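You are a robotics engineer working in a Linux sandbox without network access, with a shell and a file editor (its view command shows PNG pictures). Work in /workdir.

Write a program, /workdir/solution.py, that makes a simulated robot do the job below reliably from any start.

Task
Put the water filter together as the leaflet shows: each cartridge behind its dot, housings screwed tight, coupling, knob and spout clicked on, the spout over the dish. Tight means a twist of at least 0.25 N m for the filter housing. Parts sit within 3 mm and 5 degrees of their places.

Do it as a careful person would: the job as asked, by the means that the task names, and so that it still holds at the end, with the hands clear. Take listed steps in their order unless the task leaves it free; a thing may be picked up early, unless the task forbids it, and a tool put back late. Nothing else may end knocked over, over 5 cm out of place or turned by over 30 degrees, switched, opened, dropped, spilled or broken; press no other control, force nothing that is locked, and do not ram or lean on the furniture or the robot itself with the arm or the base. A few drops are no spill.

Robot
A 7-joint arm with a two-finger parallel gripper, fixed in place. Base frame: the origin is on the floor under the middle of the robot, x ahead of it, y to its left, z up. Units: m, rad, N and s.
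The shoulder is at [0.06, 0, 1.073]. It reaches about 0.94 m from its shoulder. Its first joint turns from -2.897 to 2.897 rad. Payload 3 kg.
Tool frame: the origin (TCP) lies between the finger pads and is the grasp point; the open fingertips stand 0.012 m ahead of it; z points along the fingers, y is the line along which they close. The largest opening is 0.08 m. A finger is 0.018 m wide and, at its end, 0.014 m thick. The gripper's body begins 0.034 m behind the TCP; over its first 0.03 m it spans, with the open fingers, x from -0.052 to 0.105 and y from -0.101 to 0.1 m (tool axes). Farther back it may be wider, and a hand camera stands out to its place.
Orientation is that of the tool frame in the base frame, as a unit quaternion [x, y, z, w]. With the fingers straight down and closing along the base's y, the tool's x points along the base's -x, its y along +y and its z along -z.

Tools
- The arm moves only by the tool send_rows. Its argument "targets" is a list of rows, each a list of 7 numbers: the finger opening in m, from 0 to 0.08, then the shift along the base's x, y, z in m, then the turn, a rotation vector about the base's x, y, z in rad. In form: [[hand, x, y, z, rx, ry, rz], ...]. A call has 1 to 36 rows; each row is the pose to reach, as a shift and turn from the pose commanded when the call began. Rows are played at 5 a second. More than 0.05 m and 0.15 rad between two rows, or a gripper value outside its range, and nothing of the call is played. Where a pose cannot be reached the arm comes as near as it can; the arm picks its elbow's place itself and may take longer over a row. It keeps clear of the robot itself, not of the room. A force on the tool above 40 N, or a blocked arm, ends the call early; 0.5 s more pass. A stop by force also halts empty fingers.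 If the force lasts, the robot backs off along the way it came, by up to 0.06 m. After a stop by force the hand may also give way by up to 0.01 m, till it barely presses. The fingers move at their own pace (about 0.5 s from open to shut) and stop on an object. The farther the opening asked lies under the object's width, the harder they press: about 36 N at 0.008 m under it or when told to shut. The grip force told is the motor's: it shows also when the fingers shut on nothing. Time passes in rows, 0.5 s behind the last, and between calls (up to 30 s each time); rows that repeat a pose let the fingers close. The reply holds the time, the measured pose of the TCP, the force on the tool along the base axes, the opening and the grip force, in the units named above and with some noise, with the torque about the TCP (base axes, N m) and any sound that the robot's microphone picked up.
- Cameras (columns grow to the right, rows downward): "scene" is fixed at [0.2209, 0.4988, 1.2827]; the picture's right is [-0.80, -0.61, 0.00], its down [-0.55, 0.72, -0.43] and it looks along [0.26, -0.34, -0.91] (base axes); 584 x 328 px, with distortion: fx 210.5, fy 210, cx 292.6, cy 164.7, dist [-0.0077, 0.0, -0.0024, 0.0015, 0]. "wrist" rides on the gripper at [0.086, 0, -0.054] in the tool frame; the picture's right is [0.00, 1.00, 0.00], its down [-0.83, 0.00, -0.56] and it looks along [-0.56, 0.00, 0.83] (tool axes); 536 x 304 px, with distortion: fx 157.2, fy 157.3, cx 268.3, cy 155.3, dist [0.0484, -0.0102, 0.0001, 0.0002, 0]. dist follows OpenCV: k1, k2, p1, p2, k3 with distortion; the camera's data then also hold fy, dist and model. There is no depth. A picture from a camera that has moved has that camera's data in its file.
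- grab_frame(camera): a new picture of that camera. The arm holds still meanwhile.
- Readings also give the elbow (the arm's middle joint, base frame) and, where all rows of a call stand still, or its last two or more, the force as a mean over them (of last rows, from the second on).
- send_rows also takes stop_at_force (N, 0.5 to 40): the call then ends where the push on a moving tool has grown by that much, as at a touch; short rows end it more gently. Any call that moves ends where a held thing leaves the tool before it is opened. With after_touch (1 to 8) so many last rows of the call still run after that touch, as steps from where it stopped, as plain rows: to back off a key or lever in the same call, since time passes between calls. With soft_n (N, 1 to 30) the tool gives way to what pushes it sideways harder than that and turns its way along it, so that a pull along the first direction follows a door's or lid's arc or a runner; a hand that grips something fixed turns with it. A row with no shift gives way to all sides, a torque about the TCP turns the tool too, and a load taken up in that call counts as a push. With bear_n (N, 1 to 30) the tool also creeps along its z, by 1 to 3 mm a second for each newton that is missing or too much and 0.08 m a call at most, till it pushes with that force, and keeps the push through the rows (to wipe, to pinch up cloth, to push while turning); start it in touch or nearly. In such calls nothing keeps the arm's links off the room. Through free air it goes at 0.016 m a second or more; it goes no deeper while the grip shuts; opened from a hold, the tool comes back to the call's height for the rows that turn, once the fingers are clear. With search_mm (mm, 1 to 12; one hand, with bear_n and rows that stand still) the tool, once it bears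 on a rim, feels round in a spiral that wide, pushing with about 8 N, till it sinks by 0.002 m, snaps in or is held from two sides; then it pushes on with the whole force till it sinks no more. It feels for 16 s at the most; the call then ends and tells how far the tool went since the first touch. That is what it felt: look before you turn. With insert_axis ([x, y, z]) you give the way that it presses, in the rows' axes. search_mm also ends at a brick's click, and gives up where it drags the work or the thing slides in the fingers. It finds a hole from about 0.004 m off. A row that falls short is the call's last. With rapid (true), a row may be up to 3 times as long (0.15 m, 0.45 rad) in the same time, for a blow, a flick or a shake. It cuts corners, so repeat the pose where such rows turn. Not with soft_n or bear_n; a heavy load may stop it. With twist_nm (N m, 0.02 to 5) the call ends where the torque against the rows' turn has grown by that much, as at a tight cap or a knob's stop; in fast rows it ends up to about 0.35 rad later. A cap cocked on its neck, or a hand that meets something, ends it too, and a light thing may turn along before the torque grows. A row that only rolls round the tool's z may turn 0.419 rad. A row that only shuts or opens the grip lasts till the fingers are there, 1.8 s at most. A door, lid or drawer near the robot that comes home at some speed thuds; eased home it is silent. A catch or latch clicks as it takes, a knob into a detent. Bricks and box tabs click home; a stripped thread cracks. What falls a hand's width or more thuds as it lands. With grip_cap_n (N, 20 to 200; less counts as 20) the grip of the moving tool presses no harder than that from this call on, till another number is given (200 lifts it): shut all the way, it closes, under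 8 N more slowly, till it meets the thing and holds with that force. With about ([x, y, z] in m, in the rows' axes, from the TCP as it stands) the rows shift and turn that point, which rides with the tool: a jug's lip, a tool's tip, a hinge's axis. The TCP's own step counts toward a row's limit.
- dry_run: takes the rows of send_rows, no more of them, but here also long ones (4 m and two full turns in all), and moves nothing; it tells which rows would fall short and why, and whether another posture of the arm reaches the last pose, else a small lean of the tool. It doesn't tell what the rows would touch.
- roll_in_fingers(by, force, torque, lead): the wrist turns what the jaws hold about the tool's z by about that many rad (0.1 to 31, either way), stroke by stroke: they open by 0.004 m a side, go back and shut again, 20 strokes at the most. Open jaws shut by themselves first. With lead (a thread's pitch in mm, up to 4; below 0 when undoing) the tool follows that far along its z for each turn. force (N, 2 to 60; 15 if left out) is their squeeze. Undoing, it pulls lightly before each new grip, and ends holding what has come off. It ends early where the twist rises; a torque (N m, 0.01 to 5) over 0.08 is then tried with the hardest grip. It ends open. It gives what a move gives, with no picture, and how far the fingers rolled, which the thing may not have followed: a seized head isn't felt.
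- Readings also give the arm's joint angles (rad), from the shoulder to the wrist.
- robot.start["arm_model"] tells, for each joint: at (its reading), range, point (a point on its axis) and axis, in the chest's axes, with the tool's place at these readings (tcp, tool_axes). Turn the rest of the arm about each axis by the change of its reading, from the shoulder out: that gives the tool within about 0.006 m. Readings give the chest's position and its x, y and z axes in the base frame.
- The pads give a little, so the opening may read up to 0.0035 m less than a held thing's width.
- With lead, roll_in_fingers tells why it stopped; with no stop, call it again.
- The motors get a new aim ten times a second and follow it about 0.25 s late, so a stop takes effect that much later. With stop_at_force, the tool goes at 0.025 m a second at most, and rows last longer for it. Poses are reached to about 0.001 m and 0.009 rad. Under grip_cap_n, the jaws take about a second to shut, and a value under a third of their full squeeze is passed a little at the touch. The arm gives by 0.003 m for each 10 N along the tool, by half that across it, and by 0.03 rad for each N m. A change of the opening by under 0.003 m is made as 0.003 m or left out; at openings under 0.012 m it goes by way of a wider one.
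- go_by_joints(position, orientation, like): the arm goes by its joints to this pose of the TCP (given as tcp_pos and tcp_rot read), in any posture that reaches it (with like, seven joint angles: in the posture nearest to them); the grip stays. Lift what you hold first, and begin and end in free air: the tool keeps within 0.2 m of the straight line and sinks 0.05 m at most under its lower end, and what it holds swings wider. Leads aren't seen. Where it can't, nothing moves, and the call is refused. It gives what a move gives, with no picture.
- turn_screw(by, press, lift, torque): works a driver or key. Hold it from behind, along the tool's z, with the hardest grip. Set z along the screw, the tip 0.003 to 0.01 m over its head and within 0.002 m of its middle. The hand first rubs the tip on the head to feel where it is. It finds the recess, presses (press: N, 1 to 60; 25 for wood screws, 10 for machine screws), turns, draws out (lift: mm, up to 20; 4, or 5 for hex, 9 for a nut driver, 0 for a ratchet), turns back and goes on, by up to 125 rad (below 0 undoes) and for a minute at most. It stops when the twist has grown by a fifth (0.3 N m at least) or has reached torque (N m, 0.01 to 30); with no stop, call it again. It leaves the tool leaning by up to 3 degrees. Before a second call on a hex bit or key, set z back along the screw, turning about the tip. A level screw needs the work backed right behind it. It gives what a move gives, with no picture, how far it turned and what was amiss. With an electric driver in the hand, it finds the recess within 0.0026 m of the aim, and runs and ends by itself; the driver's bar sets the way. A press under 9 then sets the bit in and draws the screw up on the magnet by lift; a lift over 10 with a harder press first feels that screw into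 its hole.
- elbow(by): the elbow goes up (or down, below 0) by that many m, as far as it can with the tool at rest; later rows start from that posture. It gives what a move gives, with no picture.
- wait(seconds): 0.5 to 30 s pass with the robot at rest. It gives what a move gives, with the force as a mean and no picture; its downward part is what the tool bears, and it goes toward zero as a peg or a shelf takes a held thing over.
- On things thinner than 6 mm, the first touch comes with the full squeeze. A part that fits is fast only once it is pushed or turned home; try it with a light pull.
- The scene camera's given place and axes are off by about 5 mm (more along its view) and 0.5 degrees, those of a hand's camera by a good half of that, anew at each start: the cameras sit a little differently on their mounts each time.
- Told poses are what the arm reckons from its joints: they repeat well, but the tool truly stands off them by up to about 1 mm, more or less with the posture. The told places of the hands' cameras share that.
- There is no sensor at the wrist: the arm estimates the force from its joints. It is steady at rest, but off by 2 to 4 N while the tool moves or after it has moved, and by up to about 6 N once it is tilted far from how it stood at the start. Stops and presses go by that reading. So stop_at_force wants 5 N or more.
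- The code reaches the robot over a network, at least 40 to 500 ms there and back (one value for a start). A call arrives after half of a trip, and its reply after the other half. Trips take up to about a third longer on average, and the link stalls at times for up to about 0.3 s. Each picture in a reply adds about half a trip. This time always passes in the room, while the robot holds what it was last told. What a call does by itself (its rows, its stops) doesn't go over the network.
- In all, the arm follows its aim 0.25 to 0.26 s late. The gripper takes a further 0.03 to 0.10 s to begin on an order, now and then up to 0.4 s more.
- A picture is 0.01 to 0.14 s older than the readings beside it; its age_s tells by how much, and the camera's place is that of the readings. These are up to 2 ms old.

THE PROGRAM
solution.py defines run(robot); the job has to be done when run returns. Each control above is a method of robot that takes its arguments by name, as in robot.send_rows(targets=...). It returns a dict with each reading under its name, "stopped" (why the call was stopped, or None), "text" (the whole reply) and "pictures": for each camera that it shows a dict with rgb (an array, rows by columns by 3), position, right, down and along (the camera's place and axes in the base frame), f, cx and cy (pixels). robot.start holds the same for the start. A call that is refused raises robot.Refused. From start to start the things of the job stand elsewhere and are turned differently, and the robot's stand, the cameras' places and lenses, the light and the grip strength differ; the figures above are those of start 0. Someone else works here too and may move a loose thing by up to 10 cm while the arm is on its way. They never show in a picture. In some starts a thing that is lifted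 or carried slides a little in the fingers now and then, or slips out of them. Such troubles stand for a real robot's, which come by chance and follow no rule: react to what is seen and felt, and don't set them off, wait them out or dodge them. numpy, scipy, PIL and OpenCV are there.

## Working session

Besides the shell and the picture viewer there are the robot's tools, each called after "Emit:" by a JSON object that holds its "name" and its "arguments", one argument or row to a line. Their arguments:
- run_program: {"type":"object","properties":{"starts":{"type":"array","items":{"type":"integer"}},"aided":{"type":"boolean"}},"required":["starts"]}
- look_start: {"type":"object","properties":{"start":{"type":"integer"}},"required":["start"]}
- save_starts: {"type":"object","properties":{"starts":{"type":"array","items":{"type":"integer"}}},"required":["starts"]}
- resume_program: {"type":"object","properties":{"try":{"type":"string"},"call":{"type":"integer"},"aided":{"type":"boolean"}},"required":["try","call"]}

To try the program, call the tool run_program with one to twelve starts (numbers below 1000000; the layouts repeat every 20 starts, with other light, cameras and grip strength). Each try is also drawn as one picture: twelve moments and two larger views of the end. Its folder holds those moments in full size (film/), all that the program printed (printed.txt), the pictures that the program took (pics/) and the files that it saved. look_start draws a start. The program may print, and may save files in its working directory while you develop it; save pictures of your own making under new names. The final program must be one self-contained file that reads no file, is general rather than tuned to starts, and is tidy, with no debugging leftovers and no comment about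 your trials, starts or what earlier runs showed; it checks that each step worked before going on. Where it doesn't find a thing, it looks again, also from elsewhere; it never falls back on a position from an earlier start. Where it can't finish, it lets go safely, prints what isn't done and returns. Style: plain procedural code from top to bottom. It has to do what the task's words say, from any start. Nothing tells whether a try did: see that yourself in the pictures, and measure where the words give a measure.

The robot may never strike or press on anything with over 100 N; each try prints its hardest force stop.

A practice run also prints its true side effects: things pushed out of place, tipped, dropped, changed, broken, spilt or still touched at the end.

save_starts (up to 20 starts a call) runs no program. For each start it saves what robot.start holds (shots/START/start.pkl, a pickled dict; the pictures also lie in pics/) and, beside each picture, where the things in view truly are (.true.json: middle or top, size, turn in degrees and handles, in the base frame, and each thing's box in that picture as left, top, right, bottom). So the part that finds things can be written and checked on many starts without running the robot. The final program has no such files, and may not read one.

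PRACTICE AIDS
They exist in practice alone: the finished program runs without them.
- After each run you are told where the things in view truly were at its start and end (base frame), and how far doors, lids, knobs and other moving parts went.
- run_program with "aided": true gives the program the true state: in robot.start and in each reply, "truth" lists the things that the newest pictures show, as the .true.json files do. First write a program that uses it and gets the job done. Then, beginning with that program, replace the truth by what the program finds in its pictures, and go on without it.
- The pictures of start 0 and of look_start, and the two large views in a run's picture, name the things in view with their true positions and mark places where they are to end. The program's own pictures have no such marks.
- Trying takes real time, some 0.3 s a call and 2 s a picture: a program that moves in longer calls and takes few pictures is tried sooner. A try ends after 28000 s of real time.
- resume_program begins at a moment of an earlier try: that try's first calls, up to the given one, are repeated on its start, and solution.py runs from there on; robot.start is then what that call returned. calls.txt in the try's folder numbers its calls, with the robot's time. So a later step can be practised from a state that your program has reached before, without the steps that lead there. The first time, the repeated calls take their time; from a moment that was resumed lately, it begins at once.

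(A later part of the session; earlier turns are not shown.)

```bash
cd /workdir && cat src/d_move.py src/e_track.py
```

```text
# ---------------------------------------------------------------- moving

HAND = {"held": None, "plan": None}
OVER_ALL = TABLE + 0.215


class Trouble(Exception):
    """A step didn't go as it should."""


def note(reply, may_stop=False):
    """Keep the readings; a lost load or a stop that wasn't looked for is trouble."""
    HAND.update(pos=np.array(reply["tcp_pos"]), rot=Rotation.from_quat(reply["tcp_rot"]).as_matrix(),
                q=np.array(reply["joint angles"]), width=reply["width"], force=np.array(reply["wrist_force"]),
                torque=np.array(reply["torque"]), text=reply["text"])
    held = HAND["held"]
    if held and HAND["width"] < max(0.002, held["width"] - 0.006):
        HAND["held"] = None
        WORLD[held["name"]] = dict(held_in_world(held, HAND["pos"], HAND["rot"]), lost=True)
        raise Trouble(f"the {held['name']} slipped out of the fingers")
    if reply["stopped"] and not may_stop:
        raise Trouble(f"the arm stopped: {reply['stopped']}")
    return reply["stopped"]


def held_in_world(held, pos, rot):
    return make_thing(held["kind"], pos + rot @ held["pos"], rot @ held["rot"])


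def play(robot, steps, **options):
    """Send rows of shift and turn with the present opening; gives the reason if one of the options ended them."""
    rows = [[HAND["opening"], *map(float, step)] for step in steps]
    return note(robot.send_rows(targets=rows, **options), may_stop=bool(options))


def glide(robot, shift, spin=(0, 0, 0), pace=0.03, rest=1, **options):
    """Go straight by shift and spin, at pace (m for each row)."""
    step = np.r_[shift, spin]
    count = int(min(36 - rest, max(1, math.ceil(max(np.linalg.norm(shift) / pace, np.linalg.norm(spin) / 0.13)))))
    return play(robot, [step * min(1.0, (i + 1) / count) for i in range(count + rest)], **options)


def move(robot, pos, rot=None, **options):
    spin = np.zeros(3) if rot is None else turn_of(rot @ HAND["rot"].T)
    return glide(robot, pos - HAND["pos"], spin, **options)


def settle(robot, pos, rot):
    """Come to the pose from above. The joints' friction then acts as it will on the way farther down."""
    for above in (0.007, 0.0035, 0.0):
        move(robot, pos + above * UP, rot, pace=0.008, rest=1)
    if np.linalg.norm(pos - HAND["pos"]) > 0.003:
        raise Trouble("the arm doesn't get to its place")


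def set_fingers(robot, opening):
    HAND["opening"] = float(np.clip(opening, 0.0, 0.08))
    play(robot, np.zeros((3, 6)))


def look(robot):
    return make_view(robot.grab_frame(camera="wrist")["pictures"]["wrist"], HAND["width"])


def others_than(*names):
    return [thing for name, thing in WORLD.items() if name not in names]


def cloud_without(*names):
    return np.vstack([cloud_of(thing) for thing in others_than(*names)] + [np.zeros((0, 4))])


def load_box(held):
    """The box, in the tool's axes, round a held thing."""
    if held is None:
        return np.zeros((0, 2, 3))
    balls = cloud_of(held)
    return np.array([[(balls[:, :3] - balls[:, 3:]).min(0), (balls[:, :3] + balls[:, 3:]).max(0)]])


def hand_cost(pos, rot, cloud, opening, load):
    near = cloud[np.linalg.norm(cloud[:, :2] - pos[:, :2].mean(0), axis=1) < 0.2 + np.ptp(pos[:, :2], axis=0).max()]
    return (gap_cost(hand_room(pos, rot, near, HAND_BOXES))
            + gap_cost(hand_room(pos, rot, near, np.vstack([finger_boxes(opening), load])) + 0.013))


def plan_visit(goals, rots, dislike, rise, opening, cloud, held=None):
    """Choose among goal poses, and the way to it: down from above, in from the side and down by rise."""
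    load = load_box(held)
    top = clear_height(held)
    hovers = goals + rise * UP
    cost = dislike + np.maximum(hand_cost(goals, rots, cloud, opening, load[:0]), hand_cost(hovers, rots, cloud, opening, load[:0]))
    q, index, total = np.zeros((0, 7)), np.zeros(0, int), np.zeros(0)
    for batch in np.array_split(np.argsort(cost), 1 + len(cost) // 25):
        if len(total) and cost[batch[0]] > min(total.min() + 0.5, 40):
            break
        found, which = postures(goals[batch], rots[batch])
        if len(found):
            q, index = np.vstack([q, found]), np.r_[index, batch[which]]
            total = np.r_[total, cost[batch[which]] + posture_cost(found, cloud)]
    if not len(q):
        raise Trouble("the place is out of reach")
    keep = []
    for i in np.argsort(total):
        if len(keep) < 24 and all(index[i] != index[k] or np.abs(q[i] - q[k]).max() > 0.3 for k in keep):
            keep.append(i)
    q, index, total = q[keep], index[keep], total[keep]
    best = None
    for offset in np.vstack([np.zeros((1, 3))] + [circle(radius, 8) for radius in (0.035, 0.08, 0.13)]):
        extra = 8 * np.linalg.norm(offset) + 0.2 * offset.any()
        live = np.flatnonzero(total + extra < (best["cost"] if best else np.inf))
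        if not len(live):
            break
        poses, back = np.unique(index[live], return_inverse=True)
        sides = hovers[poses] + offset
        tops = np.c_[sides[:, :2], np.maximum(sides[:, 2], top)]
        legs = [np.linspace(goals[poses], hovers[poses], 2 + int(rise / 0.04))[1:],
                np.linspace(hovers[poses], sides, 1 + math.ceil(np.linalg.norm(offset) / 0.025))[1:],
                np.linspace(sides, tops, 8)[1:]]
        joints, worst, along = q[live], np.zeros(len(live)), np.zeros(len(poses))
        for leg, stations in enumerate(legs):
            for station in stations:
                joints, good = solve_joints(joints, station[back], rots[poses][back], 4)
                worst = np.maximum(worst, posture_cost(joints, cloud) + 100 * ~good)
                if leg:
                    along = np.maximum(along, hand_cost(station, rots[poses], cloud, opening, load))
        sums = total[live] + worst + along[back] + extra
        k = sums.argmin()
        if best is None or sums[k] < best["cost"]:
            i = index[live[k]]
            best = {"cost": sums[k], "choice": i, "goal": goals[i], "rot": rots[i], "hover": hovers[i], "offset": offset,
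                    "top": tops[back[k]], "joints": joints[k], "final": q[live[k]]}
    return best


def nearness(q, cloud, held):
    """For each posture, the cost of the nearest gap round the arm, the hand and its load."""
    _, _, tcp, tool = chain(q)
    room, own = arm_room(q, cloud)
    hand = hand_room(tcp, tool, cloud, np.vstack([HAND_BOXES, finger_boxes(0.08), load_box(held)]))
    return gap_cost(np.minimum(room, hand) - 0.008) + gap_cost(own)


def swing_cost(first, last, cloud, held):
    """How near to anything the arm comes, and how far the hand strays, when the joints go straight."""
    q = np.linspace(first, last, 6 + int(np.abs(last - first).max() / 0.1))
    _, _, tcp, tool = chain(q)
    near = nearness(q, cloud, held)
    sag = min(tcp[0, 2], tcp[-1, 2]) - tcp[:, 2].min()
    stray = segment_distance(tcp[None], tcp[:1], tcp[-1:] + 1e-6).max()
    tilt = np.arccos(np.clip(-tool[:, 2, 2], -1, 1))
    return (near.max() - max(near[0], near[-1]) + 100 * max(0.0, sag - 0.025) + 30 * max(0.0, stray - 0.13)
            + 5 * max(0.0, tilt.max() - max(tilt[0], tilt[-1]) - 0.35))


def route(first, last, cloud, held, splits=3):
    """Postures by which the arm gets from first to last through free air, and the cost of the worst leg."""
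    direct = swing_cost(first, last, cloud, held)
    if direct < 0.4 or not splits:
        return [last], direct
    between = (first + last) / 2
    _, _, tcp, tool = chain(np.array([first, last, between]))
    out = (tcp - ARM["point"][0]) * [1, 1, 0]
    reach, height = np.linalg.norm(out[:2], axis=1).mean(), tcp[:2, 2].max()
    ways = [unit(unit(out[0]) + unit(out[1])), unit(out[2])]
    vias = np.array([ARM["point"][0] * [1, 1, 0] + (reach + more) * way + min(height + lift, max(height, 1.13)) * UP
                     for way in ways for more in (0.0, -0.07, 0.07, 0.15) for lift in (0.0, 0.05, 0.13)])
    level = tool_down(math.atan2(-tool[2, 0, 1], tool[2, 1, 1]), np.arcsin(tool[:2, 2, 0]).mean() * -1)
    q, good = solve_joints(np.tile(between, (len(vias), 1)), vias, np.tile(level, (len(vias), 1, 1)), 20)
    near = nearness(q, cloud, held)
    good &= near < nearness(np.array([first, last]), cloud, held).max() + 0.1
    if not good.any():
        return [last], direct
    q = q[good]
    own = posture_cost(q, cloud) + 0.3 * np.abs(q - between).sum(1) + near[good]
    shortlist = np.argsort(own)[:8]
    best = min(shortlist, key=lambda i: own[i] + swing_cost(first, q[i], cloud, held) + swing_cost(q[i], last, cloud, held))
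    (there, cost), (on, more) = route(first, q[best], cloud, held, splits - 1), route(q[best], last, cloud, held, splits - 1)
    return (there + on, max(cost, more)) if max(cost, more) < direct else ([last], direct)


def travel(robot, pos, rot, joints, cloud):
    """Go by the joints through the free air above the things."""
    stations, cost = route(HAND["q"], joints, cloud, HAND["held"])
    debug("travel", round(cost, 2), len(stations))
    _, _, places, turns = chain(np.array(stations))
    places[-1], turns[-1] = pos, rot
    for place, axes, posture in zip(places, turns, stations):
        quat = Rotation.from_matrix(axes).as_quat()
        try:
            note(robot.go_by_joints(position=place.tolist(), orientation=quat.tolist(), like=posture.tolist()))
        except robot.Refused:
            debug("REFUSED")
            _, _, line, tools = chain(np.linspace(HAND["q"], posture, 5))
            for i in range(1, 5):
                move(robot, np.r_[line[i, :2], max(line[i, 2], min(line[0, 2], line[4, 2]))], tools[i], rest=0)
    move(robot, pos, rot)


def go_over(robot, plan, cloud):
    debug("plan", round(plan["cost"], 2), plan["offset"], np.round(plan["final"], 1))
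    if plan["cost"] > 40:
        raise Trouble("there is no room for the hand")
    go_clear(robot)
    travel(robot, plan["top"], plan["rot"], plan["joints"], cloud)


def go_down(robot, plan):
    HAND["plan"] = plan
    if plan["offset"].any():
        move(robot, plan["hover"] + plan["offset"], plan["rot"], pace=0.02, rest=0)
    move(robot, plan["hover"], plan["rot"], pace=0.02, rest=2)


def go_clear(robot):
    """Back up into the free air, the way that the hand came down."""
    plan, HAND["plan"] = HAND["plan"], None
    if plan and HAND["pos"][2] < plan["hover"][2] - 0.003:
        move(robot, np.r_[HAND["pos"][:2], plan["hover"][2]], pace=0.008, rest=0)
    if plan and plan["offset"].any():
        glide(robot, plan["offset"], pace=0.02, rest=0)
    top = clear_height(HAND["held"])
    if HAND["pos"][2] < top - 0.005:
        move(robot, np.r_[HAND["pos"][:2], top], rest=0)


def clear_height(held):
    return OVER_ALL + max([FINGERTIP] + list(load_box(held)[:, 1, 2]))


# ---------------------------------------------------------------- keeping track of the things

FITTED = {}
CARTRIDGES = ("sediment", "carbon", "ceramic")
# The likeness below which a thing doesn't count as seen.
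FAINT = {"dish": 0.3, "grille": 0.23, "housing": 0.33, "spout": 0.38, "base": 0.27}


def seen(thing, score):
    return score > FAINT.get(thing["kind"], 0.4)


def assembly():
    """The base and the parts on it as one thing."""
    shape = dict(SHAPES["base"], tubes=list(SHAPES["base"]["tubes"]))
    for name, local in FITTED.items():
        x, y, z = local / MM
        shape["tubes"] += [(x, y, z + foot, z + top, *rest) for _, _, foot, top, *rest in shape_of(WORLD[name])["tubes"]]
    return dict(WORLD["base"], shape=shape)


def set_base(base):
    WORLD["base"] = make_thing("base", base["pos"], base["rot"])
    for name, local in FITTED.items():
        WORLD[name] = make_thing(WORLD[name]["kind"], place_in(base, local), base["rot"])


def hiders(view, *names):
    """What may stand in front of the named things in the view."""
    things = [thing for thing in others_than(*names) if thing["kind"] not in ("tray", "leaflet") and "lost" not in thing]
    return things + ([held_in_world(HAND["held"], view["tcp"], view["tool"])] if HAND["held"] else [])


def track_base(view, reach, *ignored):
    """Find the base anew in the view; gives how far it was from where it was thought to be."""
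    before, others = assembly(), hiders(view, "base", *FITTED, *ignored)
    base, score = locate([view], before, others, reach)
    debug("base", np.round((base["pos"] - before["pos"])[:2] * 1e3, 1), round(math.degrees(wrap(yaw_of(base) - yaw_of(before))), 2), round(score, 2))
    if not seen(base, score):
        turned = [dict(before, rot=turn(UP * angle) @ before["rot"]) for angle in np.arange(-0.4, 0.41, 0.08)]
        base, score = max((search([view], guess, others, 0.11) for guess in turned), key=lambda match: match[1])
        debug("BASE SEARCHED", base["pos"], score)
        if not seen(base, score):
            raise Trouble("the base isn't to be seen")
    set_base(base)
    return np.linalg.norm(place_in(base, SOCKET) - place_in(before, SOCKET)) + np.linalg.norm(base["pos"] - before["pos"])


def ground_under(thing):
    """The height at which the thing's foot stands at its place: on the table, on a tray or on a tray's rails."""
    for tray, parts in LAYOUT.items():
        local = (thing["pos"] - WORLD[tray]["pos"]) @ WORLD[tray]["rot"] / MM
        if np.abs(local[:2]).max() < 123:
            rests = [z for name, (x, y, z) in parts.items() if name.split()[0] == thing["kind"]
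                     and math.hypot(local[0] - x, (local[1] - y) * (0.3 if thing["kind"] == "seal" else 1)) < 15]
            return TABLE + TRAY_FLOOR + max(rests + [0]) * MM
    return TABLE


def track_part(views, name, reach, doubt=0.9):
    """Find a loose part anew, near its place or else round about; gives whether it was seen."""
    before, others = WORLD[name], hiders(views[0], name)
    thing, score = locate(views, before, nearby(others, before, views), reach)
    debug("part", name, np.round((thing["pos"] - before["pos"])[:2] * 1e3, 1), round(score, 2))
    if not seen(thing, score):
        thing, score = search(views, before, others, 0.11)
        thing = dict(thing, pos=np.r_[thing["pos"][:2], ground_under(thing)])
        thing, score = locate(views, thing, others, 0.01)
        debug("SEARCHED", name, np.round((thing["pos"] - before["pos"]) * 1e3, 1), round(score, 2))
        if not seen(thing, doubt * score):
            return False
    WORLD[name] = thing
    return True


def track_around(view, spot, *ignored):
    """Follow the loose parts near the spot, so that the hand keeps clear of any that were moved."""
    for name, thing in list(WORLD.items()):
        if (thing["kind"] in PAINT and name not in ("base", *FITTED, *ignored) and "lost" not in thing
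                and np.linalg.norm((thing["pos"] - spot)[:2]) < 0.26 and well_shown(view, name)):
            track_part([view], name, 0.004, 0.75)


def well_shown(view, name):
    thing = WORLD[name]
    shown = len(seen_edges(view, thing, nearby(hiders(view, name), thing, [view]))[0])
    points = outline(thing, view["eye"])[0]
    return shown > 0.7 * (~covered(points, view["eye"], thing, -0.3)).sum()


def look_from(robot, pos, yaw, lean=0.0):
    """Take a picture from about this pose."""
    cloud = cloud_without()
    choices = [(spin, shift) for spin in (0, 0.3, -0.3) for shift in np.vstack([np.zeros(3), circle(0.06, 6), 0.06 * UP])]
    plan = plan_visit(np.array([pos + shift for _, shift in choices]), np.array([tool_down(yaw + spin, lean) for spin, _ in choices]),
                      np.array([abs(spin) + 10 * np.linalg.norm(shift) for spin, shift in choices]), 0.0, 0.08, cloud, HAND["held"])
    go_over(robot, plan, cloud)
    if np.linalg.norm(plan["hover"] - plan["top"]) > 0.001:
        go_down(robot, plan)
    return look(robot)


def bearing_of(pos):
    return math.atan2(pos[1] - ARM["point"][0, 1], pos[0] - ARM["point"][0, 0])


def survey(robot):
    """Find the base, the trays and the leaflet from high above."""
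    move(robot, np.r_[HAND["pos"][:2], 1.1])
    views = []
    for radius, lean, bearings in ((0.36, -0.15, (-0.45, 0.15, 0.75, 1.35)), (0.46, 0.0, (-1.2, -0.5, 0.2, 0.9, 1.6))):
        for bearing in sorted(bearings, reverse=bool(bearing_of(HAND["pos"]) > 0.45)):
            views.append(look_from(robot, ARM["point"][0] * [1, 1, 0] + radius * heading(bearing) + 1.1 * UP, bearing, lean))
        found = {"base": find_marks(views, "base", np.arange(0, 2 * math.pi, 0.05))}
        found.update({tray: find_marks(views, tray, yaw_of(found["base"][0]) + np.arange(-1, 1, 0.05)) for tray in LAYOUT})
        debug("marks", {name: round(score, 2) for name, (_, score) in found.items()})
        if all(score > 0.7 for _, score in found.values()):
            break
    for name, (thing, score) in found.items():
        if score < 0.62:
            raise Trouble(f"the {name} wasn't found")
        WORLD[name] = locate(views, thing, [])[0]
    set_leaflet(views)
    for tray in LAYOUT:
        lay_out(tray)
    return views


def set_leaflet(views):
    """Where the leaflet isn't made out, the room right behind the base is kept clear."""
    leaflet, score = find_leaflet(views, WORLD["base"])
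    debug("leaflet", score)
    WORLD["leaflet"] = leaflet if score > 0.8 else make_thing("leaflet", place_in(WORLD["base"], np.array([0.06, 0, 0])), WORLD["base"]["rot"])


def lay_out(tray):
    for name, local in LAYOUT[tray].items():
        lean = turn([0, -SPOUT_LEAN if name == "spout" else 0, 0])
        WORLD[name] = make_thing(name.split()[0], place_in(WORLD[tray], np.array(local) * MM) + TRAY_FLOOR * UP, WORLD[tray]["rot"] @ lean)


def study_base(robot, far_views):
    """Look at the base from several sides. That tells where the camera truly sits on the hand, and shows the dots."""
    views = []
    for local, spin, lean in (((-40, -15, 250), 0, 0.1), ((-40, -60, 230), -1.1, 0), ((-40, 30, 230), 1.1, 0),
                              ((-20, -60, 100), 0, 0), ((-70, 0, 110), 0, 0.25)):
        views.append(look_from(robot, place_in(WORLD["base"], np.array(local) * MM), yaw_of(WORLD["base"]) + spin, lean))
        track_base(views[-1], 0.012)
        views[-1]["base"] = WORLD["base"]["pos"]
    views = [view for view in views if np.linalg.norm(view["base"] - WORLD["base"]["pos"]) < 0.025]
    base, share = fit_thing(views, WORLD["base"], [], TURNING, reaches=(8, 6, 4, 3, 2, 1.5, 1.25), calibrate=True)
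    debug("camera", np.round(CAMERA["error"] * [1e3, 1e3, 1e3, 57.3, 57.3, 57.3], 2), share)
    set_base(base)
    set_leaflet([aim_view(view) for view in far_views[:4] + views[:3]])
    return views[-1]


def shade(view, points, white):
    """How much darker and how much more orange the points are than the white ones."""
    red, green, blue = np.log(np.median(sample(view["image"], project(view, points)), 0) + 8) \
        - np.log(np.median(sample(view["image"], project(view, white)), 0) + 8)
    return np.array([-(red + green + blue) / 3, red - blue])


def match_colours(shades):
    """Which cartridge each of three shades stands for: the most orange is ceramic, the darker of the others carbon."""
    debug("shades", np.round(np.array(shades, float), 2))
    ceramic = max(range(3), key=lambda i: shades[i][1])
    sediment, carbon = sorted(set(range(3)) - {ceramic}, key=lambda i: shades[i][0])
    return {"sediment": sediment, "carbon": carbon, "ceramic": ceramic}


def read_dots(view):
    """For each cartridge, the neck behind its dot."""
    base = WORLD["base"]
    middles = [dot.mean(0) for dot in DOTS]
    inner = [place_in(base, (middle + 0.4 * (dot - middle)) * MM) for dot, middle in zip(DOTS, middles)]
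    beside = [place_in(base, (middle + np.array([[0, -18, 0], [0, 18, 0]])) * MM) for middle in middles]
    return match_colours([shade(view, points, white) for points, white in zip(inner, beside)])


def study_tray(robot, tray, far_views):
    """Find the parts on a tray from close by."""
    middle = WORLD[tray]["pos"]
    facing = yaw_of(WORLD[tray])
    view = look_from(robot, np.r_[middle[:2] - 0.02 * heading(facing)[:2], 0.98], facing + wrap(bearing_of(middle) - facing) / 2, -0.1)
    WORLD[tray] = locate([view] + far_views, WORLD[tray], [])[0]
    lay_out(tray)
    laid = [WORLD[name]["pos"] for name in LAYOUT[tray]]
    if sum(track_part([view], name, 0.01) for name in LAYOUT[tray]) < 6:
        raise Trouble(f"the parts on the {tray} weren't found")
    WORLD[tray]["pos"] = WORLD[tray]["pos"] + np.median([WORLD[name]["pos"] - pos for name, pos in zip(LAYOUT[tray], laid)], 0)
    if "carbon" in LAYOUT[tray]:
        things = [WORLD[name] for name in CARTRIDGES]
        fronts = [thing["pos"] + 0.0175 * unit((view["eye"] - thing["pos"]) * [1, 1, 0]) for thing in things]
        shades = [shade(view, front + np.outer(np.linspace(0.025, 0.07, 9), UP), place_in(thing, CARTRIDGE_TOP[1] * MM))
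                  for front, thing in zip(fronts, things)]
        for name, i in match_colours(shades).items():
            WORLD[name] = dict(things[i], kind=name)


# ---------------------------------------------------------------- finding a part that has fallen

# The tilts (rad) in which a part may come to rest.
LYING, OVERTURNED = math.pi / 2, math.pi
TILTS = {"seal": (0, 0.25, 0.5), "dish": (0, 0.25, OVERTURNED), "grille": (0, 0.25, OVERTURNED), "spout": (LYING, -LYING),
         "knob": (0, LYING, OVERTURNED), "cap": (0, LYING, OVERTURNED), "coupling": (0, LYING, OVERTURNED)}
TUMBLING = freedom((0.005, 0.005, 0.005), (0.08, 0.08, 0.15))


def floor_at(spots):
    """The height of the table, a tray's floor or the base's top under each spot."""
    floor = np.full(len(spots), TABLE)
    for tray in LAYOUT:
        floor[np.abs(((spots - WORLD[tray]["pos"]) @ WORLD[tray]["rot"])[:, :2]).max(1) < 0.123] += TRAY_FLOOR
    local = (spots - WORLD["base"]["pos"]) @ WORLD["base"]["rot"] / MM
    for low, high in SHAPES["base"]["boxes"]:
        floor[((local > low) & (local < high))[:, :2].all(1)] = TABLE + high[2] * MM
    return floor


def middle_of(thing):
    balls = cloud_of(thing)[:, :3]
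    return (balls.min(0) + balls.max(0)) / 2


def lowest_of(thing):
    balls = cloud_of(thing)
    return (balls[:, 2] - balls[:, 3]).min()


def rest_poses(kind):
    """The part in each pose of rest, on a floor through the origin."""
    poses = []
    for tilt in TILTS.get(kind, (0, LYING)):
        count = 1 if abs(math.sin(tilt)) < 0.1 else 36 if kind in ("spout", "housing") + CARTRIDGES else 10
        for yaw in np.arange(count) * 2 * math.pi / count:
            thing = make_thing(kind, np.zeros(3), turn(UP * yaw) @ turn([tilt, 0, 0]))
            foot = -np.r_[middle_of(thing)[:2], lowest_of(thing)]
            lifts = (0, 0.008, 0.016) if tilt == 0 and kind in ("seal", "grille") else (0,)
            poses += [dict(thing, pos=foot + lift * UP) for lift in lifts]
    return poses


def blurred_view(view, others, blur):
    """The view blurred, so that near misses count, and with the other things blotted out."""
    free = np.ones(view["level"].shape, np.float32)
    for other in others:
        if other["kind"] not in ("base", "tray") and "lost" not in other:
            balls = cloud_of(other)
            sizes = (balls[:, 3] + 0.007) * view["focal"][0] / ((balls[:, :3] - view["eye"]) @ view["axes"][:, 2]).clip(0.05)
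            for (x, y), size in zip(project(view, balls[:, :3]), sizes):
                cv2.circle(free, (round(x), round(y)), round(size), 0.0, -1)
    image = cv2.GaussianBlur(view["image"], (0, 0), blur)
    return dict(view, crisp=[slope * free[:, :, None] for slope in slopes(image - 0.8 * cv2.GaussianBlur(image, (0, 0), 5.0))],
                tints={tint: cv2.GaussianBlur(level * free, (0, 0), blur) for tint, level in view["tints"].items()})


def search_poses(views, name, spot, reach, step):
    """Look for a part in any pose within reach of the spot; gives the best match and its likeness."""
    blurred = [blurred_view(view, others_than(name), 1.2) for view in views]
    tile, poses = square(8 * step, step), rest_poses(WORLD[name]["kind"])
    found = []
    for middle in square(reach, 17 * step) + spot * [1, 1, 0]:
        shifts = tile + np.outer(floor_at(middle + tile) - TABLE, UP)
        for pose in poses:
            there = dict(pose, pos=pose["pos"] + middle + TABLE * UP)
            scores = shift_scores(blurred, there, [], shifts)
            found.append((scores.max(), dict(there, pos=there["pos"] + shifts[scores.argmax()])))
    found.sort(key=lambda match: -match[0])
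    others, fits = hiders(views[0], name), []
    for _, guess in found[:16]:
        near = nearby(others, guess, views)
        thing, _ = fit_thing(views, guess, near, TUMBLING, middle_of(guess), (4, 3, 2, 1.5, 1.25))
        fits.append((thing, likeness(views, thing, near)))
    return max(fits, key=lambda fit: fit[1])
```

```bash
cd /workdir && cat src/f_job.py
```

```text
# ---------------------------------------------------------------- taking a part

# For each kind (mm): the height of the grip over its foot, its width there, the opening for taking and for leaving it,
# how high it is held over its seat before it goes in, its top, and the push (N) that seats it.
CARTRIDGE_GRIP = (73, 36, 56, 56, 22, 102, 12)
GRIPS = {"dish": (22, 56, 76, 68, 13, 18, 12), "grille": (16.5, 48, 68, 60, 11, 8, 12), "knob": (19, 32, 52, 46, 21, 24, 30),
         "coupling": (19, 19, 42, 36, 23, 28, 30), "seal": (12, 4, 22, 36, 19.5, 4, 0), "cap": (17.5, 28, 44, 44, 18, 18, 20),
         "housing": (128, 36, 56, 54, 113, 133, 0), "spout": (147, 12, 40, 36, 24, 174, 30),
         "sediment": CARTRIDGE_GRIP, "carbon": CARTRIDGE_GRIP, "ceramic": CARTRIDGE_GRIP}
SEAL_WALL = 0.024
NECK_TOP = 0.017
YAWS = np.arange(-12, 12) * math.pi / 12


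def grip_of(kind):
    keys = ("height", "width", "take", "leave", "hover", "top")
    return dict(zip(keys, np.array(GRIPS[kind][:6]) * MM), push=GRIPS[kind][6])


def hidden_share(things, eyes, others):
    """How much of each thing's outline the others hide from the eye that goes with it."""
    shares = []
    for thing, eye in zip(things, eyes):
        points = outline(thing, eye)[0][::4]
        shares.append(np.any([covered(points, eye, other, 1.0) for other in others] + [np.zeros(len(points))], 0).mean())
    return np.array(shares)


def plan_take(name, cloud):
    """The best way to take a standing part; the plan's grip is the TCP's place from the part's foot."""
    thing = WORLD[name]
    kind, grip = thing["kind"], grip_of(thing["kind"])
    if kind == "spout":
        tip_lean = math.asin(thing["rot"][2, 0])
        choices = [(yaw_of(thing) + math.pi + spin, lean - tip_lean, grip["height"] * thing["rot"][:, 2], 4 * abs(spin) + 3 * lean)
                   for spin in (0, 0.12, -0.12, 0.25, -0.25) for lean in (0, 0.15, 0.3)]
    elif kind == "seal":
        tipped = thing["rot"][:, 2] * [1, 1, 0]
        if np.linalg.norm(tipped) > 0.2:
            sides, height = [math.atan2(-tipped[1], -tipped[0])], grip["height"] + 0.012
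        elif thing["pos"][2] > TABLE + 0.008:
            sides, height = yaw_of(WORLD["big tray"]) + np.array([1, -1]) * math.pi / 2, grip["height"]
        else:
            sides, height = YAWS, FINGERTIP
        choices = [(yaw, 0, SEAL_WALL * thing["rot"][2, 2] * heading(side) + height * UP, 0.3 * abs(wrap(yaw - bearing_of(thing["pos"]))))
                   for side in sides for yaw in (side + math.pi / 2, side - math.pi / 2)]
    else:
        choices = [(bearing_of(thing["pos"]) + yaw, lean, (grip["height"] + 0.005 * abs(lean)) * UP, 0.03 * yaw ** 2 + 4 * abs(lean))
                   for yaw in YAWS for lean in (0, -0.2, 0.2, -0.4, 0.4, -0.55, -0.7)]
    rots = np.array([tool_down(yaw, lean) for yaw, lean, _, _ in choices])
    grips = np.array([choice[2] for choice in choices])
    rise = max(0.03, grip["top"] + 0.022 - grip["height"])
    eyes = thing["pos"] + grips + rise * UP + rots @ CAMERA["at"]
    others = [other for other in others_than(name) if other["kind"] in GRIPS and np.linalg.norm((other["pos"] - thing["pos"])[:2]) < 0.14]
    dislike = np.array([choice[3] for choice in choices]) + 3 * hidden_share([thing] * len(eyes), eyes, others)
    plan = plan_visit(thing["pos"] + grips, rots, dislike, rise, grip["take"], cloud)
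    return dict(plan, grip=grips[plan["choice"]], foot=thing["pos"])


def find_again(robot, name):
    """Look round for a part that isn't where it was thought to be."""
    spot = WORLD[name]["pos"]
    for spin, height in ((0.0, 1.0), (1.0, 1.0), (-1.0, 1.0), (0.0, 1.1)):
        view = look_from(robot, np.r_[spot[:2], height], bearing_of(spot) + spin, -0.15)
        WORLD[name] = make_thing(WORLD[name]["kind"], np.r_[spot[:2], ground_under(WORLD[name])])
        if track_part([view], name, 0.008):
            return
    WORLD[name]["lost"] = True
    raise Trouble(f"the {name} isn't to be found")


def look_beside(robot, name):
    """Look at the spout across its bend, for only that shows how it leans."""
    thing = WORLD[name]
    yaw = min((yaw_of(thing) + side * 1.4 for side in (1, -1)), key=lambda yaw: abs(wrap(yaw - bearing_of(thing["pos"]))))
    view = look_from(robot, place_in(thing, np.array([-0.04, 0, 0.25])) - 0.06 * heading(yaw), yaw)
    track_part([view], name, 0.012)
    return view


def go_to_part(robot, name):
    """Bring the open fingers just over the part, wherever it is by then."""
    if WORLD[name]["pos"][2] > TABLE + 0.02 and "lost" not in WORLD[name]:
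        plan = plan_take(name, cloud_without(name, "base"))
        go_over(robot, plan, cloud_without())
        set_fingers(robot, grip_of(WORLD[name]["kind"])["take"])
        go_down(robot, plan)
        return plan
    for _ in range(5):
        if "lost" in WORLD[name]:
            find_again(robot, name)
        beside = [look_beside(robot, name)] if WORLD[name]["kind"] == "spout" else []
        cloud = cloud_without(name)
        plan = plan_take(name, cloud)
        go_over(robot, plan, cloud_without())
        set_fingers(robot, grip_of(WORLD[name]["kind"])["take"])
        view = look(robot)
        if well_shown(view, name) and not track_part([view] + beside, name, 0.006):
            WORLD[name]["lost"] = True
            continue
        track_around(view, plan["goal"], name)
        if np.linalg.norm(WORLD[name]["pos"] - plan["foot"]) > 0.008 or np.abs(cloud_without(name) - cloud).max() > 0.012:
            continue
        go_down(robot, plan)
        if not track_part([look(robot)] + beside, name, 0.008):
            WORLD[name]["lost"] = True
        elif np.linalg.norm(WORLD[name]["pos"] - plan["foot"]) < 0.012:
            return plan
    raise Trouble(f"the {name} doesn't stay in view")


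def grasp(robot, name):
    plan = go_to_part(robot, name)
    thing = WORLD[name]
    kind, grip = thing["kind"], grip_of(thing["kind"])
    goal = place_in(thing, grip["height"] * UP) if kind == "spout" else thing["pos"] + plan["grip"]
    for _ in range(2):
        move(robot, np.r_[goal[:2], HAND["pos"][2] - 0.003], plan["rot"], pace=0.008)
    if move(robot, goal, plan["rot"], pace=0.005, rest=2, stop_at_force=10) and HAND["pos"][2] > goal[2] + 0.002:
        raise Trouble(f"the fingers met something on the way to the {name}")
    set_fingers(robot, 0.0)
    if not max(0.0022, grip["width"] - 0.004) < HAND["width"] < grip["width"] + 0.0025:
        set_fingers(robot, grip["take"])
        raise Trouble(f"the fingers didn't close on the {name} as they should")
    pos, rot = (thing["pos"] - HAND["pos"]) @ HAND["rot"], HAND["rot"].T @ thing["rot"]
    pos[1] = math.copysign(SEAL_WALL, pos[1]) if kind == "seal" else 0.0
    if kind == "spout":
        axis = unit(rot[:, 2] * [1, 0, 1])
        rot = np.stack([np.cross([0, -1, 0], axis), [0, -1, 0], axis], 1)
    HAND["held"] = dict(make_thing(kind, pos, rot), name=name, width=HAND["width"], home=WORLD.pop(name))
    if thing["rot"][2, 2] > 0.97:
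        measure_grip(look(robot))
    elif kind == "seal":
        HAND["held"].update(pos=np.array([0, pos[1], 0.01]), rot=HAND["rot"].T)


def take(robot, name):
    grasp(robot, name)
    held = HAND["held"]
    glide(robot, (HAND["rot"] @ held["rot"])[:, 2] * (0.025 if held["kind"] == "spout" else 0.012), pace=0.005, rest=0)


def swivel_spout(robot):
    """Turn the spout in its holder, so that it no longer reaches over the parts on its tray."""
    grasp(robot, "spout")
    held = HAND["held"]
    foot, facing = held_in_world(held, HAND["pos"], HAND["rot"])["pos"], yaw_of(held["home"])
    for spin, lean in ((0, 0), (-1.4, 0), (-2.8, 0), (-2.8, SPOUT_LEAN)):
        rot = turn(UP * (facing + spin)) @ turn([0, -lean, 0]) @ held["rot"].T
        move(robot, foot - rot @ held["pos"], rot, pace=0.004)
    HAND["held"], WORLD["spout"] = None, held_in_world(held, HAND["pos"], HAND["rot"])
    set_fingers(robot, HAND["width"] + 0.0045)
    set_fingers(robot, grip_of("spout")["leave"])
    glide(robot, UP * 0.047, pace=0.008, rest=2)
    if not track_part([look(robot)], "spout", 0.008):
        WORLD["spout"]["lost"] = True


def keep_held(view, thing):
    HAND["held"].update(pos=(thing["pos"] - view["tcp"]) @ view["tool"], rot=view["tool"].T @ thing["rot"])


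def held_in_view(view):
    """The held part, to be told by its edges alone; what may hide it; and axes across the pads, between them and up the part."""
    held = HAND["held"]
    thing = held_in_world(held, view["tcp"], view["tool"])
    if held["kind"] != "seal":
        thing = dict(thing, kind="held", shape=shape_of(held))
    others = [WORLD["base"]] + [WORLD[name] for name in FITTED if held["kind"] != "housing"]
    between, up = view["tool"][:, 1], thing["rot"][:, 2]
    return thing, others, np.stack([unit(np.cross(between, up)), between, up], 1)


def measure_grip(view):
    """Measure where the fingers have the part while it still stands, so that its height is known."""
    before, others, axes = held_in_view(view)
    spin = {"spout": (0.003, 0.03, 0), "seal": (0.01, 0.01, 0)}.get(HAND["held"]["kind"], (0, 0, 0))
    thing, share = fit_thing([view], before, others, freedom((0.003, 0.001, 0), spin, axes), pivot=view["tcp"])
    debug("grip", np.round((thing["pos"] - before["pos"]) @ view["tool"] * 1e3, 1), np.round(turn_of(thing["rot"] @ before["rot"].T) @ view["tool"], 3), round(share, 2), round(likeness([view], thing, others), 2), held_truth(view, thing))
    keep_held(view, thing)


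def measure_held(view):
    """See whether the held part has slid along the fingers or, failing that, swung between them."""
    before, others, axes = held_in_view(view)
    long = grip_of(HAND["held"]["kind"])["top"] > 0.05
    slides = np.outer(np.arange(-0.012, 0.0085, 0.0005), axes[:, 2])
    scores = shift_scores([view], before, others, slides) * (1 - 8 * np.linalg.norm(slides, axis=1))
    thing, share = fit_thing([view], dict(before, pos=before["pos"] + slides[scores.argmax()]), others,
                             freedom((0, 0.0005, 0.002), (0.003 * long, 0.01 * long, 0), axes), pivot=view["tcp"])
    if HAND["held"]["kind"] == "seal":
        thing, share = fit_thing([view], before, others, freedom((0.0003, 0.0005, 0.002), (0.02, 0.01, 0), axes), pivot=view["tcp"])
    score = likeness([view], thing, others)
    shifts = square(0.008, 0.001) @ axes[:, [0, 2, 1]].T
    best = (0.0, None)
    for angle in np.arange(-0.3, 0.31, 0.025 if long else 0.075):
        swing = turn(angle * axes[:, 1])
        guess = dict(before, pos=view["tcp"] + swing @ (before["pos"] - view["tcp"]), rot=swing @ before["rot"])
        scores = shift_scores([view], guess, others, shifts)
        if scores.max() > best[0]:
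            best = (scores.max(), dict(guess, pos=guess["pos"] + shifts[scores.argmax()]))
    swung, _ = fit_thing([view], best[1], others, freedom((0.001, 0.0005, 0.002), (0.005, 0.05, 0), axes), pivot=view["tcp"])
    other = likeness([view], swung, others)
    if other > max(1.2 * score, 0.42):
        thing = swung
    debug("held", np.round((thing["pos"] - before["pos"]) @ view["tool"] * 1e3, 1), np.round(turn_of(thing["rot"] @ before["rot"].T) @ view["tool"], 3), round(share, 2), round(score, 2), round(other, 2), held_truth(view, thing))
    keep_held(view, thing)


# ---------------------------------------------------------------- fitting a part

def plan_put(local, cloud):
    """The best way to bring the held part, upright, to its seat on the base."""
    held, base = HAND["held"], WORLD["base"]
    grip = grip_of(held["kind"])
    upright = base["rot"] @ held["rot"].T
    facing = wrap(math.atan2(-upright[0, 1], upright[1, 1]) - yaw_of(base))
    spins = np.zeros(1) if held["kind"] == "spout" else YAWS - facing
    rots = turn(np.outer(spins, UP)) @ upright
    goals = place_in(base, local) - rots @ held["pos"]
    stop = NECK_TOP * (held["kind"] == "seal")
    return plan_visit(goals + stop * UP, rots, 0.4 * wrap(spins + facing) ** 2 * (len(spins) > 1), grip["hover"] - stop, grip["leave"], cloud, held)


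def seat_in_view(view, local):
    """Where the held part's foot is to end. A cap goes by its cartridge and the grille by the dish, for these have play."""
    kind = HAND["held"]["kind"]
    bearers = {"cap": CARTRIDGES, "grille": ("dish",)}.get(kind, ())
    for name in bearers:
        if name in FITTED and FITTED[name][1] == local[1]:
            lean = 0.02 * (kind == "cap")
            bearer, _ = fit_thing([view], WORLD[name], hiders(view, name), freedom((0.001, 0.001, 0), (lean, lean, 0)))
            debug("bearer", np.round((place_in(bearer, local - FITTED[name]) - place_in(WORLD["base"], local)) * 1e3, 1))
            return place_in(bearer, local - FITTED[name])
    return place_in(WORLD["base"], local)


def line_up(robot, local, height, slack=0.0012):
    """Bring the held part upright over its seat, height above it, by what the camera shows of both."""
    for attempt in range(7):
        view = look(robot)
        measure_held(view)
        if track_base(view, 0.004) > 0.02:
            raise Trouble("the base was moved")
        seat = seat_in_view(view, local)
        held = HAND["held"]
        thing = held_in_world(held, view["tcp"], view["tool"])
        righting = np.cross(thing["rot"][:, 2], UP)
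        if held["kind"] == "spout":
            righting = righting + UP * wrap(yaw_of(WORLD["base"]) - yaw_of(thing))
        rot = turn(righting) @ view["tool"]
        goal = seat + height * UP - rot @ held["pos"]
        miss = np.linalg.norm((seat - thing["pos"])[:2])
        debug("miss", np.round((seat - thing["pos"]) * 1e3, 1), np.round(righting, 3))
        goal, rot = goal + HAND["pos"] - view["tcp"], rot @ view["tool"].T @ HAND["rot"]
        if miss < slack * (1 + 0.12 * attempt) and np.linalg.norm(righting) < 0.015 + 0.003 * attempt and abs(goal[2] - HAND["pos"][2]) < 2 * slack:
            for below in () if held["kind"] == "seal" else (0.0015, 0.003):
                move(robot, goal - below * UP, rot, pace=0.003)
            return
        settle(robot, goal, rot)
    raise Trouble("the part doesn't line up with its seat")


def gap_to(local):
    """How far the held part's foot is above its seat."""
    return (HAND["pos"] + HAND["rot"] @ HAND["held"]["pos"] - place_in(WORLD["base"], local))[2]


def clicked():
    return "snap" in HAND["text"] or "click" in HAND["text"]


def touch_down(robot, depth):
    """Go down slowly till the push has grown by 10 N, at most by depth and what the arm gives. Tells of a click."""
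    glide(robot, -UP * (depth + 0.006), pace=0.003, rest=2, stop_at_force=10)
    return clicked()


def push_home(robot, force):
    """From a light touch, push harder step by step, till a click or up to force, and ease off. Tells of a click."""
    start, light, aim = HAND["pos"][2], HAND["force"][2], 0.0
    heard = False
    while aim < 0.03 and not heard and HAND["force"][2] - light < force - 2:
        step = 0.003 if HAND["force"][2] - light < force - 20 else 0.0013
        if glide(robot, -UP * step, pace=0.0013, rest=2, stop_at_force=40):
            return clicked()
        aim += step
        heard = clicked()
    glide(robot, UP * (aim - start + HAND["pos"][2]), pace=0.003, rest=2)
    return heard


def insert(robot, local):
    """Lower the held part into its seat; tells of a click."""
    kind = HAND["held"]["kind"]
    grip = grip_of(kind)
    rim = {"housing": 0.0135}.get(kind, 0.0095 if grip["push"] > 15 else 0.0029)
    for attempt in range(3):
        line_up(robot, local, 0.026 if kind == "housing" else grip["hover"])
        heard = touch_down(robot, gap_to(local))
        debug("gap", gap_to(local) * 1e3)
        if gap_to(local) > rim and attempt and kind not in CARTRIDGES + ("seal",):
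            play(robot, np.zeros((30, 6)), bear_n=10, search_mm=3)
            debug("gap after search", gap_to(local) * 1e3)
        if rim < gap_to(local) < 0.015 and kind in CARTRIDGES:
            push_home(robot, 28)
            debug("gap after pushing on", gap_to(local) * 1e3)
            if gap_to(local) < 0.007:
                return False
        if gap_to(local) < rim:
            if grip["push"] > 15 and not heard:
                heard = push_home(robot, grip["push"])
                debug("gap after push", gap_to(local) * 1e3, heard)
            if heard or kind != "spout":
                return heard
        glide(robot, UP * max(0.005, min(0.026, grip["hover"]) - gap_to(local)), pace=0.004, rest=2)
    raise Trouble("the part doesn't go into its seat")


def leave(robot, local):
    """Open the fingers and draw them up past the part."""
    held, HAND["held"] = HAND["held"], None
    grip = grip_of(held["kind"])
    WORLD[held["name"]] = make_thing(held["kind"], place_in(WORLD["base"], local), WORLD["base"]["rot"])
    if held["kind"] == "seal":
        set_fingers(robot, HAND["width"] + 0.0033)
        set_fingers(robot, HAND["width"] + 0.004)
    else:
        set_fingers(robot, HAND["width"] + 0.0045)
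        glide(robot, UP * (0.002 if grip["top"] > 0.05 else 0.008), pace=0.002)
    set_fingers(robot, grip["leave"])
    glide(robot, UP * max(0.02, grip["top"] + 0.02 - grip["height"]), pace=0.006, rest=2)


def seat_of(name, local):
    return make_thing(WORLD[name]["kind"], place_in(WORLD["base"], local), WORLD["base"]["rot"])


def seal_on_neck(view, seat, others):
    """The pose, level or cocked, in which a seal on its neck explains the most of the red in the view."""
    def red_shown(thing):
        spots = place_in(thing, circle(0.0249, 48) + 0.002 * UP)
        return (sample(view["tints"]["red"], project(view, spots[unhidden(view, spots, others)])) - 0.6).sum()

    guesses = [dict(seat, pos=seat["pos"] + 0.012 * tilt ** 2 * heading(way) + height * UP, rot=turn(tilt * heading(way + math.pi / 2)))
               for tilt in (0, 0.14, 0.28, 0.41) for way in (YAWS[::2] if tilt else [0])
               for height in np.arange(0.025 * tilt, 0.022 - 0.022 * tilt, 0.0015)]
    moves = freedom((0.001, 0.001, 0.002), (0.02, 0.02, 0))
    fits = [fit_thing([view], guess, others, moves)[0] for guess in sorted(guesses, key=red_shown)[-6:] + [seat]]
    return max(fits, key=lambda thing: red_shown(thing) * likeness([view], thing, others))


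def find_on_seat(robot, name, local):
    """How far off its seat a picture shows the part, and how tilted; a part that isn't there at all is lost."""
    view = look(robot)
    track_base(view, 0.004, name)
    others, seat = hiders(view, name), seat_of(name, local)
    if seat["kind"] == "seal":
        thing = seal_on_neck(view, seat, others)
    elif seat["kind"] == "cap":
        thing, _ = locate([view], seat, others, 0.012)
    else:
        lifts = np.outer(np.arange(-0.002, 0.022, 0.0005), UP)
        thing = dict(seat, pos=seat["pos"] + lifts[shift_scores([view], seat, others, lifts).argmax()])
        thing, _ = fit_thing([view], thing, others, freedom((0.0003, 0.0003, 0.005)))
    score = likeness([view], thing, others)
    debug("over seat", name, np.round((thing["pos"] - seat["pos"]) * 1e3, 1), round(math.degrees(math.acos(min(1, thing["rot"][2, 2])))), round(score, 2))
    if not seen(thing, 1.15 * score):
        WORLD[name]["lost"] = True
        raise Trouble(f"the {name} isn't on its seat")
    WORLD[name] = thing
    return thing["pos"] - seat["pos"], math.acos(min(1.0, thing["rot"][2, 2]))


def hover_over(robot, name, goal, yaw, opening):
    """Bring the fingers 0.03 m over the goal, turned as near to yaw, or its opposite, as there is room for."""
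    cloud = cloud_without(name, "base")
    now = math.atan2(-HAND["rot"][0, 1], HAND["rot"][1, 1])
    rots = np.array([tool_down(yaw + spin) for spin in YAWS])
    plan = plan_visit(np.tile(goal, (len(rots), 1)), rots, 2 * np.abs(np.sin(YAWS)) + 0.2 * np.abs(wrap(yaw + YAWS - now)), 0.03, opening, cloud)
    if abs(wrap(yaw + YAWS[plan["choice"]] - now)) > 0.05 or np.linalg.norm(plan["hover"] - HAND["pos"]) > 0.05:
        go_over(robot, plan, cloud_without())
        go_down(robot, plan)
    set_fingers(robot, opening)
    settle(robot, plan["hover"], plan["rot"])
    return plan


def press(robot, name, local, spin=0.0):
    """Push a part home with the fingertips; gives how high it then stands over its seat."""
    kind = WORLD[name]["kind"]
    opening = {"seal": 0.034, "dish": 0.04}.get(kind, 0.0)
    goal = place_in(WORLD["base"], local + (grip_of(kind)["top"] + FINGERTIP) * UP)
    tipped = WORLD[name]["rot"][:2, 2]
    yaw = math.atan2(-HAND["rot"][0, 1], HAND["rot"][1, 1]) + spin
    plan = hover_over(robot, name, goal, math.atan2(tipped[0], -tipped[1]) if np.linalg.norm(tipped) > 0.07 else yaw, opening)
    if kind == "seal":
        touch_down(robot, 0.02)
        debug("rim", (HAND["pos"][2] - goal[2]) * 1e3 + 4)
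        glide(robot, -UP * 0.002, pace=0.001, rest=2)
        set_fingers(robot, 0.048)
    if not touch_down(robot, HAND["pos"][2] - goal[2]) and kind != "housing":
        push_home(robot, 32 if kind in ("seal", "knob", "coupling") or HAND["pos"][2] > goal[2] + 0.0015 else 10)
    gap = HAND["pos"][2] - goal[2]
    debug("pressed", name, gap * 1e3)
    move(robot, plan["hover"], pace=0.008, rest=2)
    set_fingers(robot, 0.06)
    return gap


def straighten(robot, name, local, lean):
    """Push a cap, and the leaning cartridge under it, upright between the fingers."""
    grip = grip_of("cap")
    goal = place_in(WORLD["base"], local + grip["height"] * UP)
    plan = hover_over(robot, name, goal, math.atan2(lean[1], lean[0]) + math.pi / 2, 0.06)
    move(robot, goal, plan["rot"], pace=0.004, rest=2, stop_at_force=10)
    set_fingers(robot, grip["width"] + 0.0008)
    set_fingers(robot, 0.06)
    move(robot, plan["hover"], pace=0.008, rest=2)


def check_seat(robot, name, local, heard):
    """See that the part sits in its place, and help it there where it doesn't."""
    kind = WORLD[name]["kind"]
    if kind == "spout":
        return
    if kind == "housing":
        if press(robot, name, local) > 0.002:
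            raise Trouble(f"the {name} isn't down on its seal")
        return
    for attempt in range(5):
        off, tilt = find_on_seat(robot, name, local)
        if np.linalg.norm(off) < 0.0018 and tilt < 0.06 and (heard or attempt or kind not in ("knob", "coupling", "seal")):
            return
        if kind == "cap" and attempt:
            straighten(robot, name, local, off)
        elif press(robot, name, local, (attempt > 0) * math.pi / 2) < 0.001 and attempt > 1:
            return
    raise Trouble(f"the {name} doesn't sit in its place")


def screw_on(robot, local):
    """Turn the held housing down its thread till it is tight, and feel that it is."""
    held, HAND["held"] = HAND["held"], None
    WORLD[held["name"]] = make_thing("housing", place_in(WORLD["base"], local))
    nominal = place_in(WORLD["base"], local + grip_of("housing")["height"] * UP)
    if HAND["rot"][2, 2] > -0.998:
        set_fingers(robot, HAND["width"] + 0.0045)
        set_fingers(robot, grip_of("housing")["leave"])
        glide(robot, UP * 0.03, pace=0.006, rest=2)
        hover_over(robot, held["name"], nominal + 0.008 * UP, bearing_of(nominal), grip_of("housing")["leave"])
        move(robot, nominal + 0.008 * UP, pace=0.005, rest=2, stop_at_force=10)
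    for call in range(4):
        if call:
            track_base(look(robot), 0.004, held["name"])
            nominal = place_in(WORLD["base"], local + grip_of("housing")["height"] * UP)
            move(robot, np.r_[nominal[:2], min(HAND["pos"][2], nominal[2] + 0.006)], pace=0.003, rest=2)
        note(robot.roll_in_fingers(by=20, force=25, torque=0.42, lead=3), may_stop=True)
        HAND["opening"] = HAND["width"]
        debug("screwed", (HAND["pos"] + HAND["rot"] @ held["pos"] - place_in(WORLD["base"], local)) * 1e3)
        if "rose" in HAND["text"]:
            set_fingers(robot, 0.0)
            rest = HAND["torque"][2]
            tight = play(robot, np.outer(np.linspace(0.01, 0.25, 25), [0, 0, 0, 0, 0, -1]), twist_nm=0.33)
            debug("twist", HAND["torque"][2] - rest, tight)
            set_fingers(robot, grip_of("housing")["leave"])
            if tight:
                glide(robot, UP * 0.03, pace=0.006, rest=2)
                return
    raise Trouble("the housing doesn't get tight")


def put(robot, local):
    """Fit the held part at this place on the base, and see that it sits there."""
    name, kind = HAND["held"]["name"], HAND["held"]["kind"]
    for _ in range(4):
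        cloud = cloud_without()
        plan = plan_put(local, cloud)
        go_over(robot, plan, cloud)
        view = look(robot)
        measure_held(view)
        moved = track_base(view, 0.008)
        track_around(view, plan["goal"])
        if moved < 0.01 and np.abs(cloud_without() - cloud).max() < 0.012:
            break
    go_down(robot, plan)
    if kind == "housing":
        line_up(robot, local, grip_of(kind)["hover"])
        if glide(robot, -UP * (gap_to(local) - 0.026), pace=0.006, rest=2, stop_at_force=10):
            raise Trouble("the housing doesn't pass over its cartridge")
    heard = line_up(robot, local, grip_of(kind)["hover"], 0.0006) if kind == "seal" else insert(robot, local)
    if kind == "housing":
        screw_on(robot, local)
    else:
        leave(robot, local)
    check_seat(robot, name, local, heard)
    FITTED[name] = local
    set_base(WORLD["base"])


def put_back(robot):
    """Set the held part down where it came from."""
    held = HAND["held"]
    grip, home, cloud = grip_of(held["kind"]), held["home"], cloud_without()
    rots = turn(np.outer(np.zeros(1) if held["kind"] == "spout" else YAWS, UP)) @ home["rot"] @ held["rot"].T
    plan = plan_visit(home["pos"] - rots @ held["pos"], rots, np.zeros(len(rots)), 0.025, grip["take"], cloud, held)
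    go_over(robot, plan, cloud)
    go_down(robot, plan)
    touch_down(robot, 0.025)
    HAND["held"], WORLD[held["name"]] = None, home
    set_fingers(robot, grip["take"])


def fit_part(robot, name, local):
    for _ in range(3):
        debug("=====", name)
        try:
            if not HAND["held"]:
                take(robot, name)
            put(robot, local)
            return
        except Trouble as trouble:
            print(f"{name}: {trouble}")
            debug("TROUBLE", trouble)
            look(robot)
            if name in WORLD and "lost" not in WORLD[name] and WORLD[name]["pos"][2] > TABLE + 0.02 and WORLD[name]["rot"][2, 2] > 0.97:
                return
    if HAND["held"]:
        put_back(robot)


def run(robot):
    robot = Spy(robot)
    learn_arm(robot.start)
    learn_camera(robot.start)
    note(robot.start)
    HAND["opening"] = 0.08
    far_views = survey(robot)
    necks = read_dots(study_base(robot, far_views))
    study_tray(robot, "big tray", far_views)
    study_tray(robot, "small tray", far_views)
    steps = [("dish", SEAT), ("knob", STEM), ("coupling", NIPPLE), ("grille", SEAT + 0.014 * UP)]
    steps += [(f"seal {i + 1}", neck) for i, neck in enumerate(NECKS)]
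    steps += [(name, NECKS[necks[name]]) for name in CARTRIDGES]
    steps += [(f"cap {i + 1}", neck + 0.092 * UP) for i, neck in enumerate(NECKS)]
    steps += [(f"housing {i + 1}", neck + 0.0035 * UP) for i, neck in enumerate(NECKS[::-1])]
    steps += [("spout", SOCKET)]
    steps = dev_steps(steps, robot)
    if max(plan_take(name, cloud_without(name, "dish", "grille"))["cost"] for name in ("dish", "cap 1", "cap 2")) > 2:
        debug("===== swivel")
        swivel_spout(robot)
    for i, (name, local) in enumerate(steps):
        below = [other for other, place in steps[:i] if np.allclose(place[:2], local[:2])]
        if all(other in FITTED for other in below):
            fit_part(robot, name, local)
    go_clear(robot)
    missing = [name for name, _ in steps if name not in FITTED]
    print("Not done: " + ", ".join(missing) if missing else "The water filter is put together.")
```

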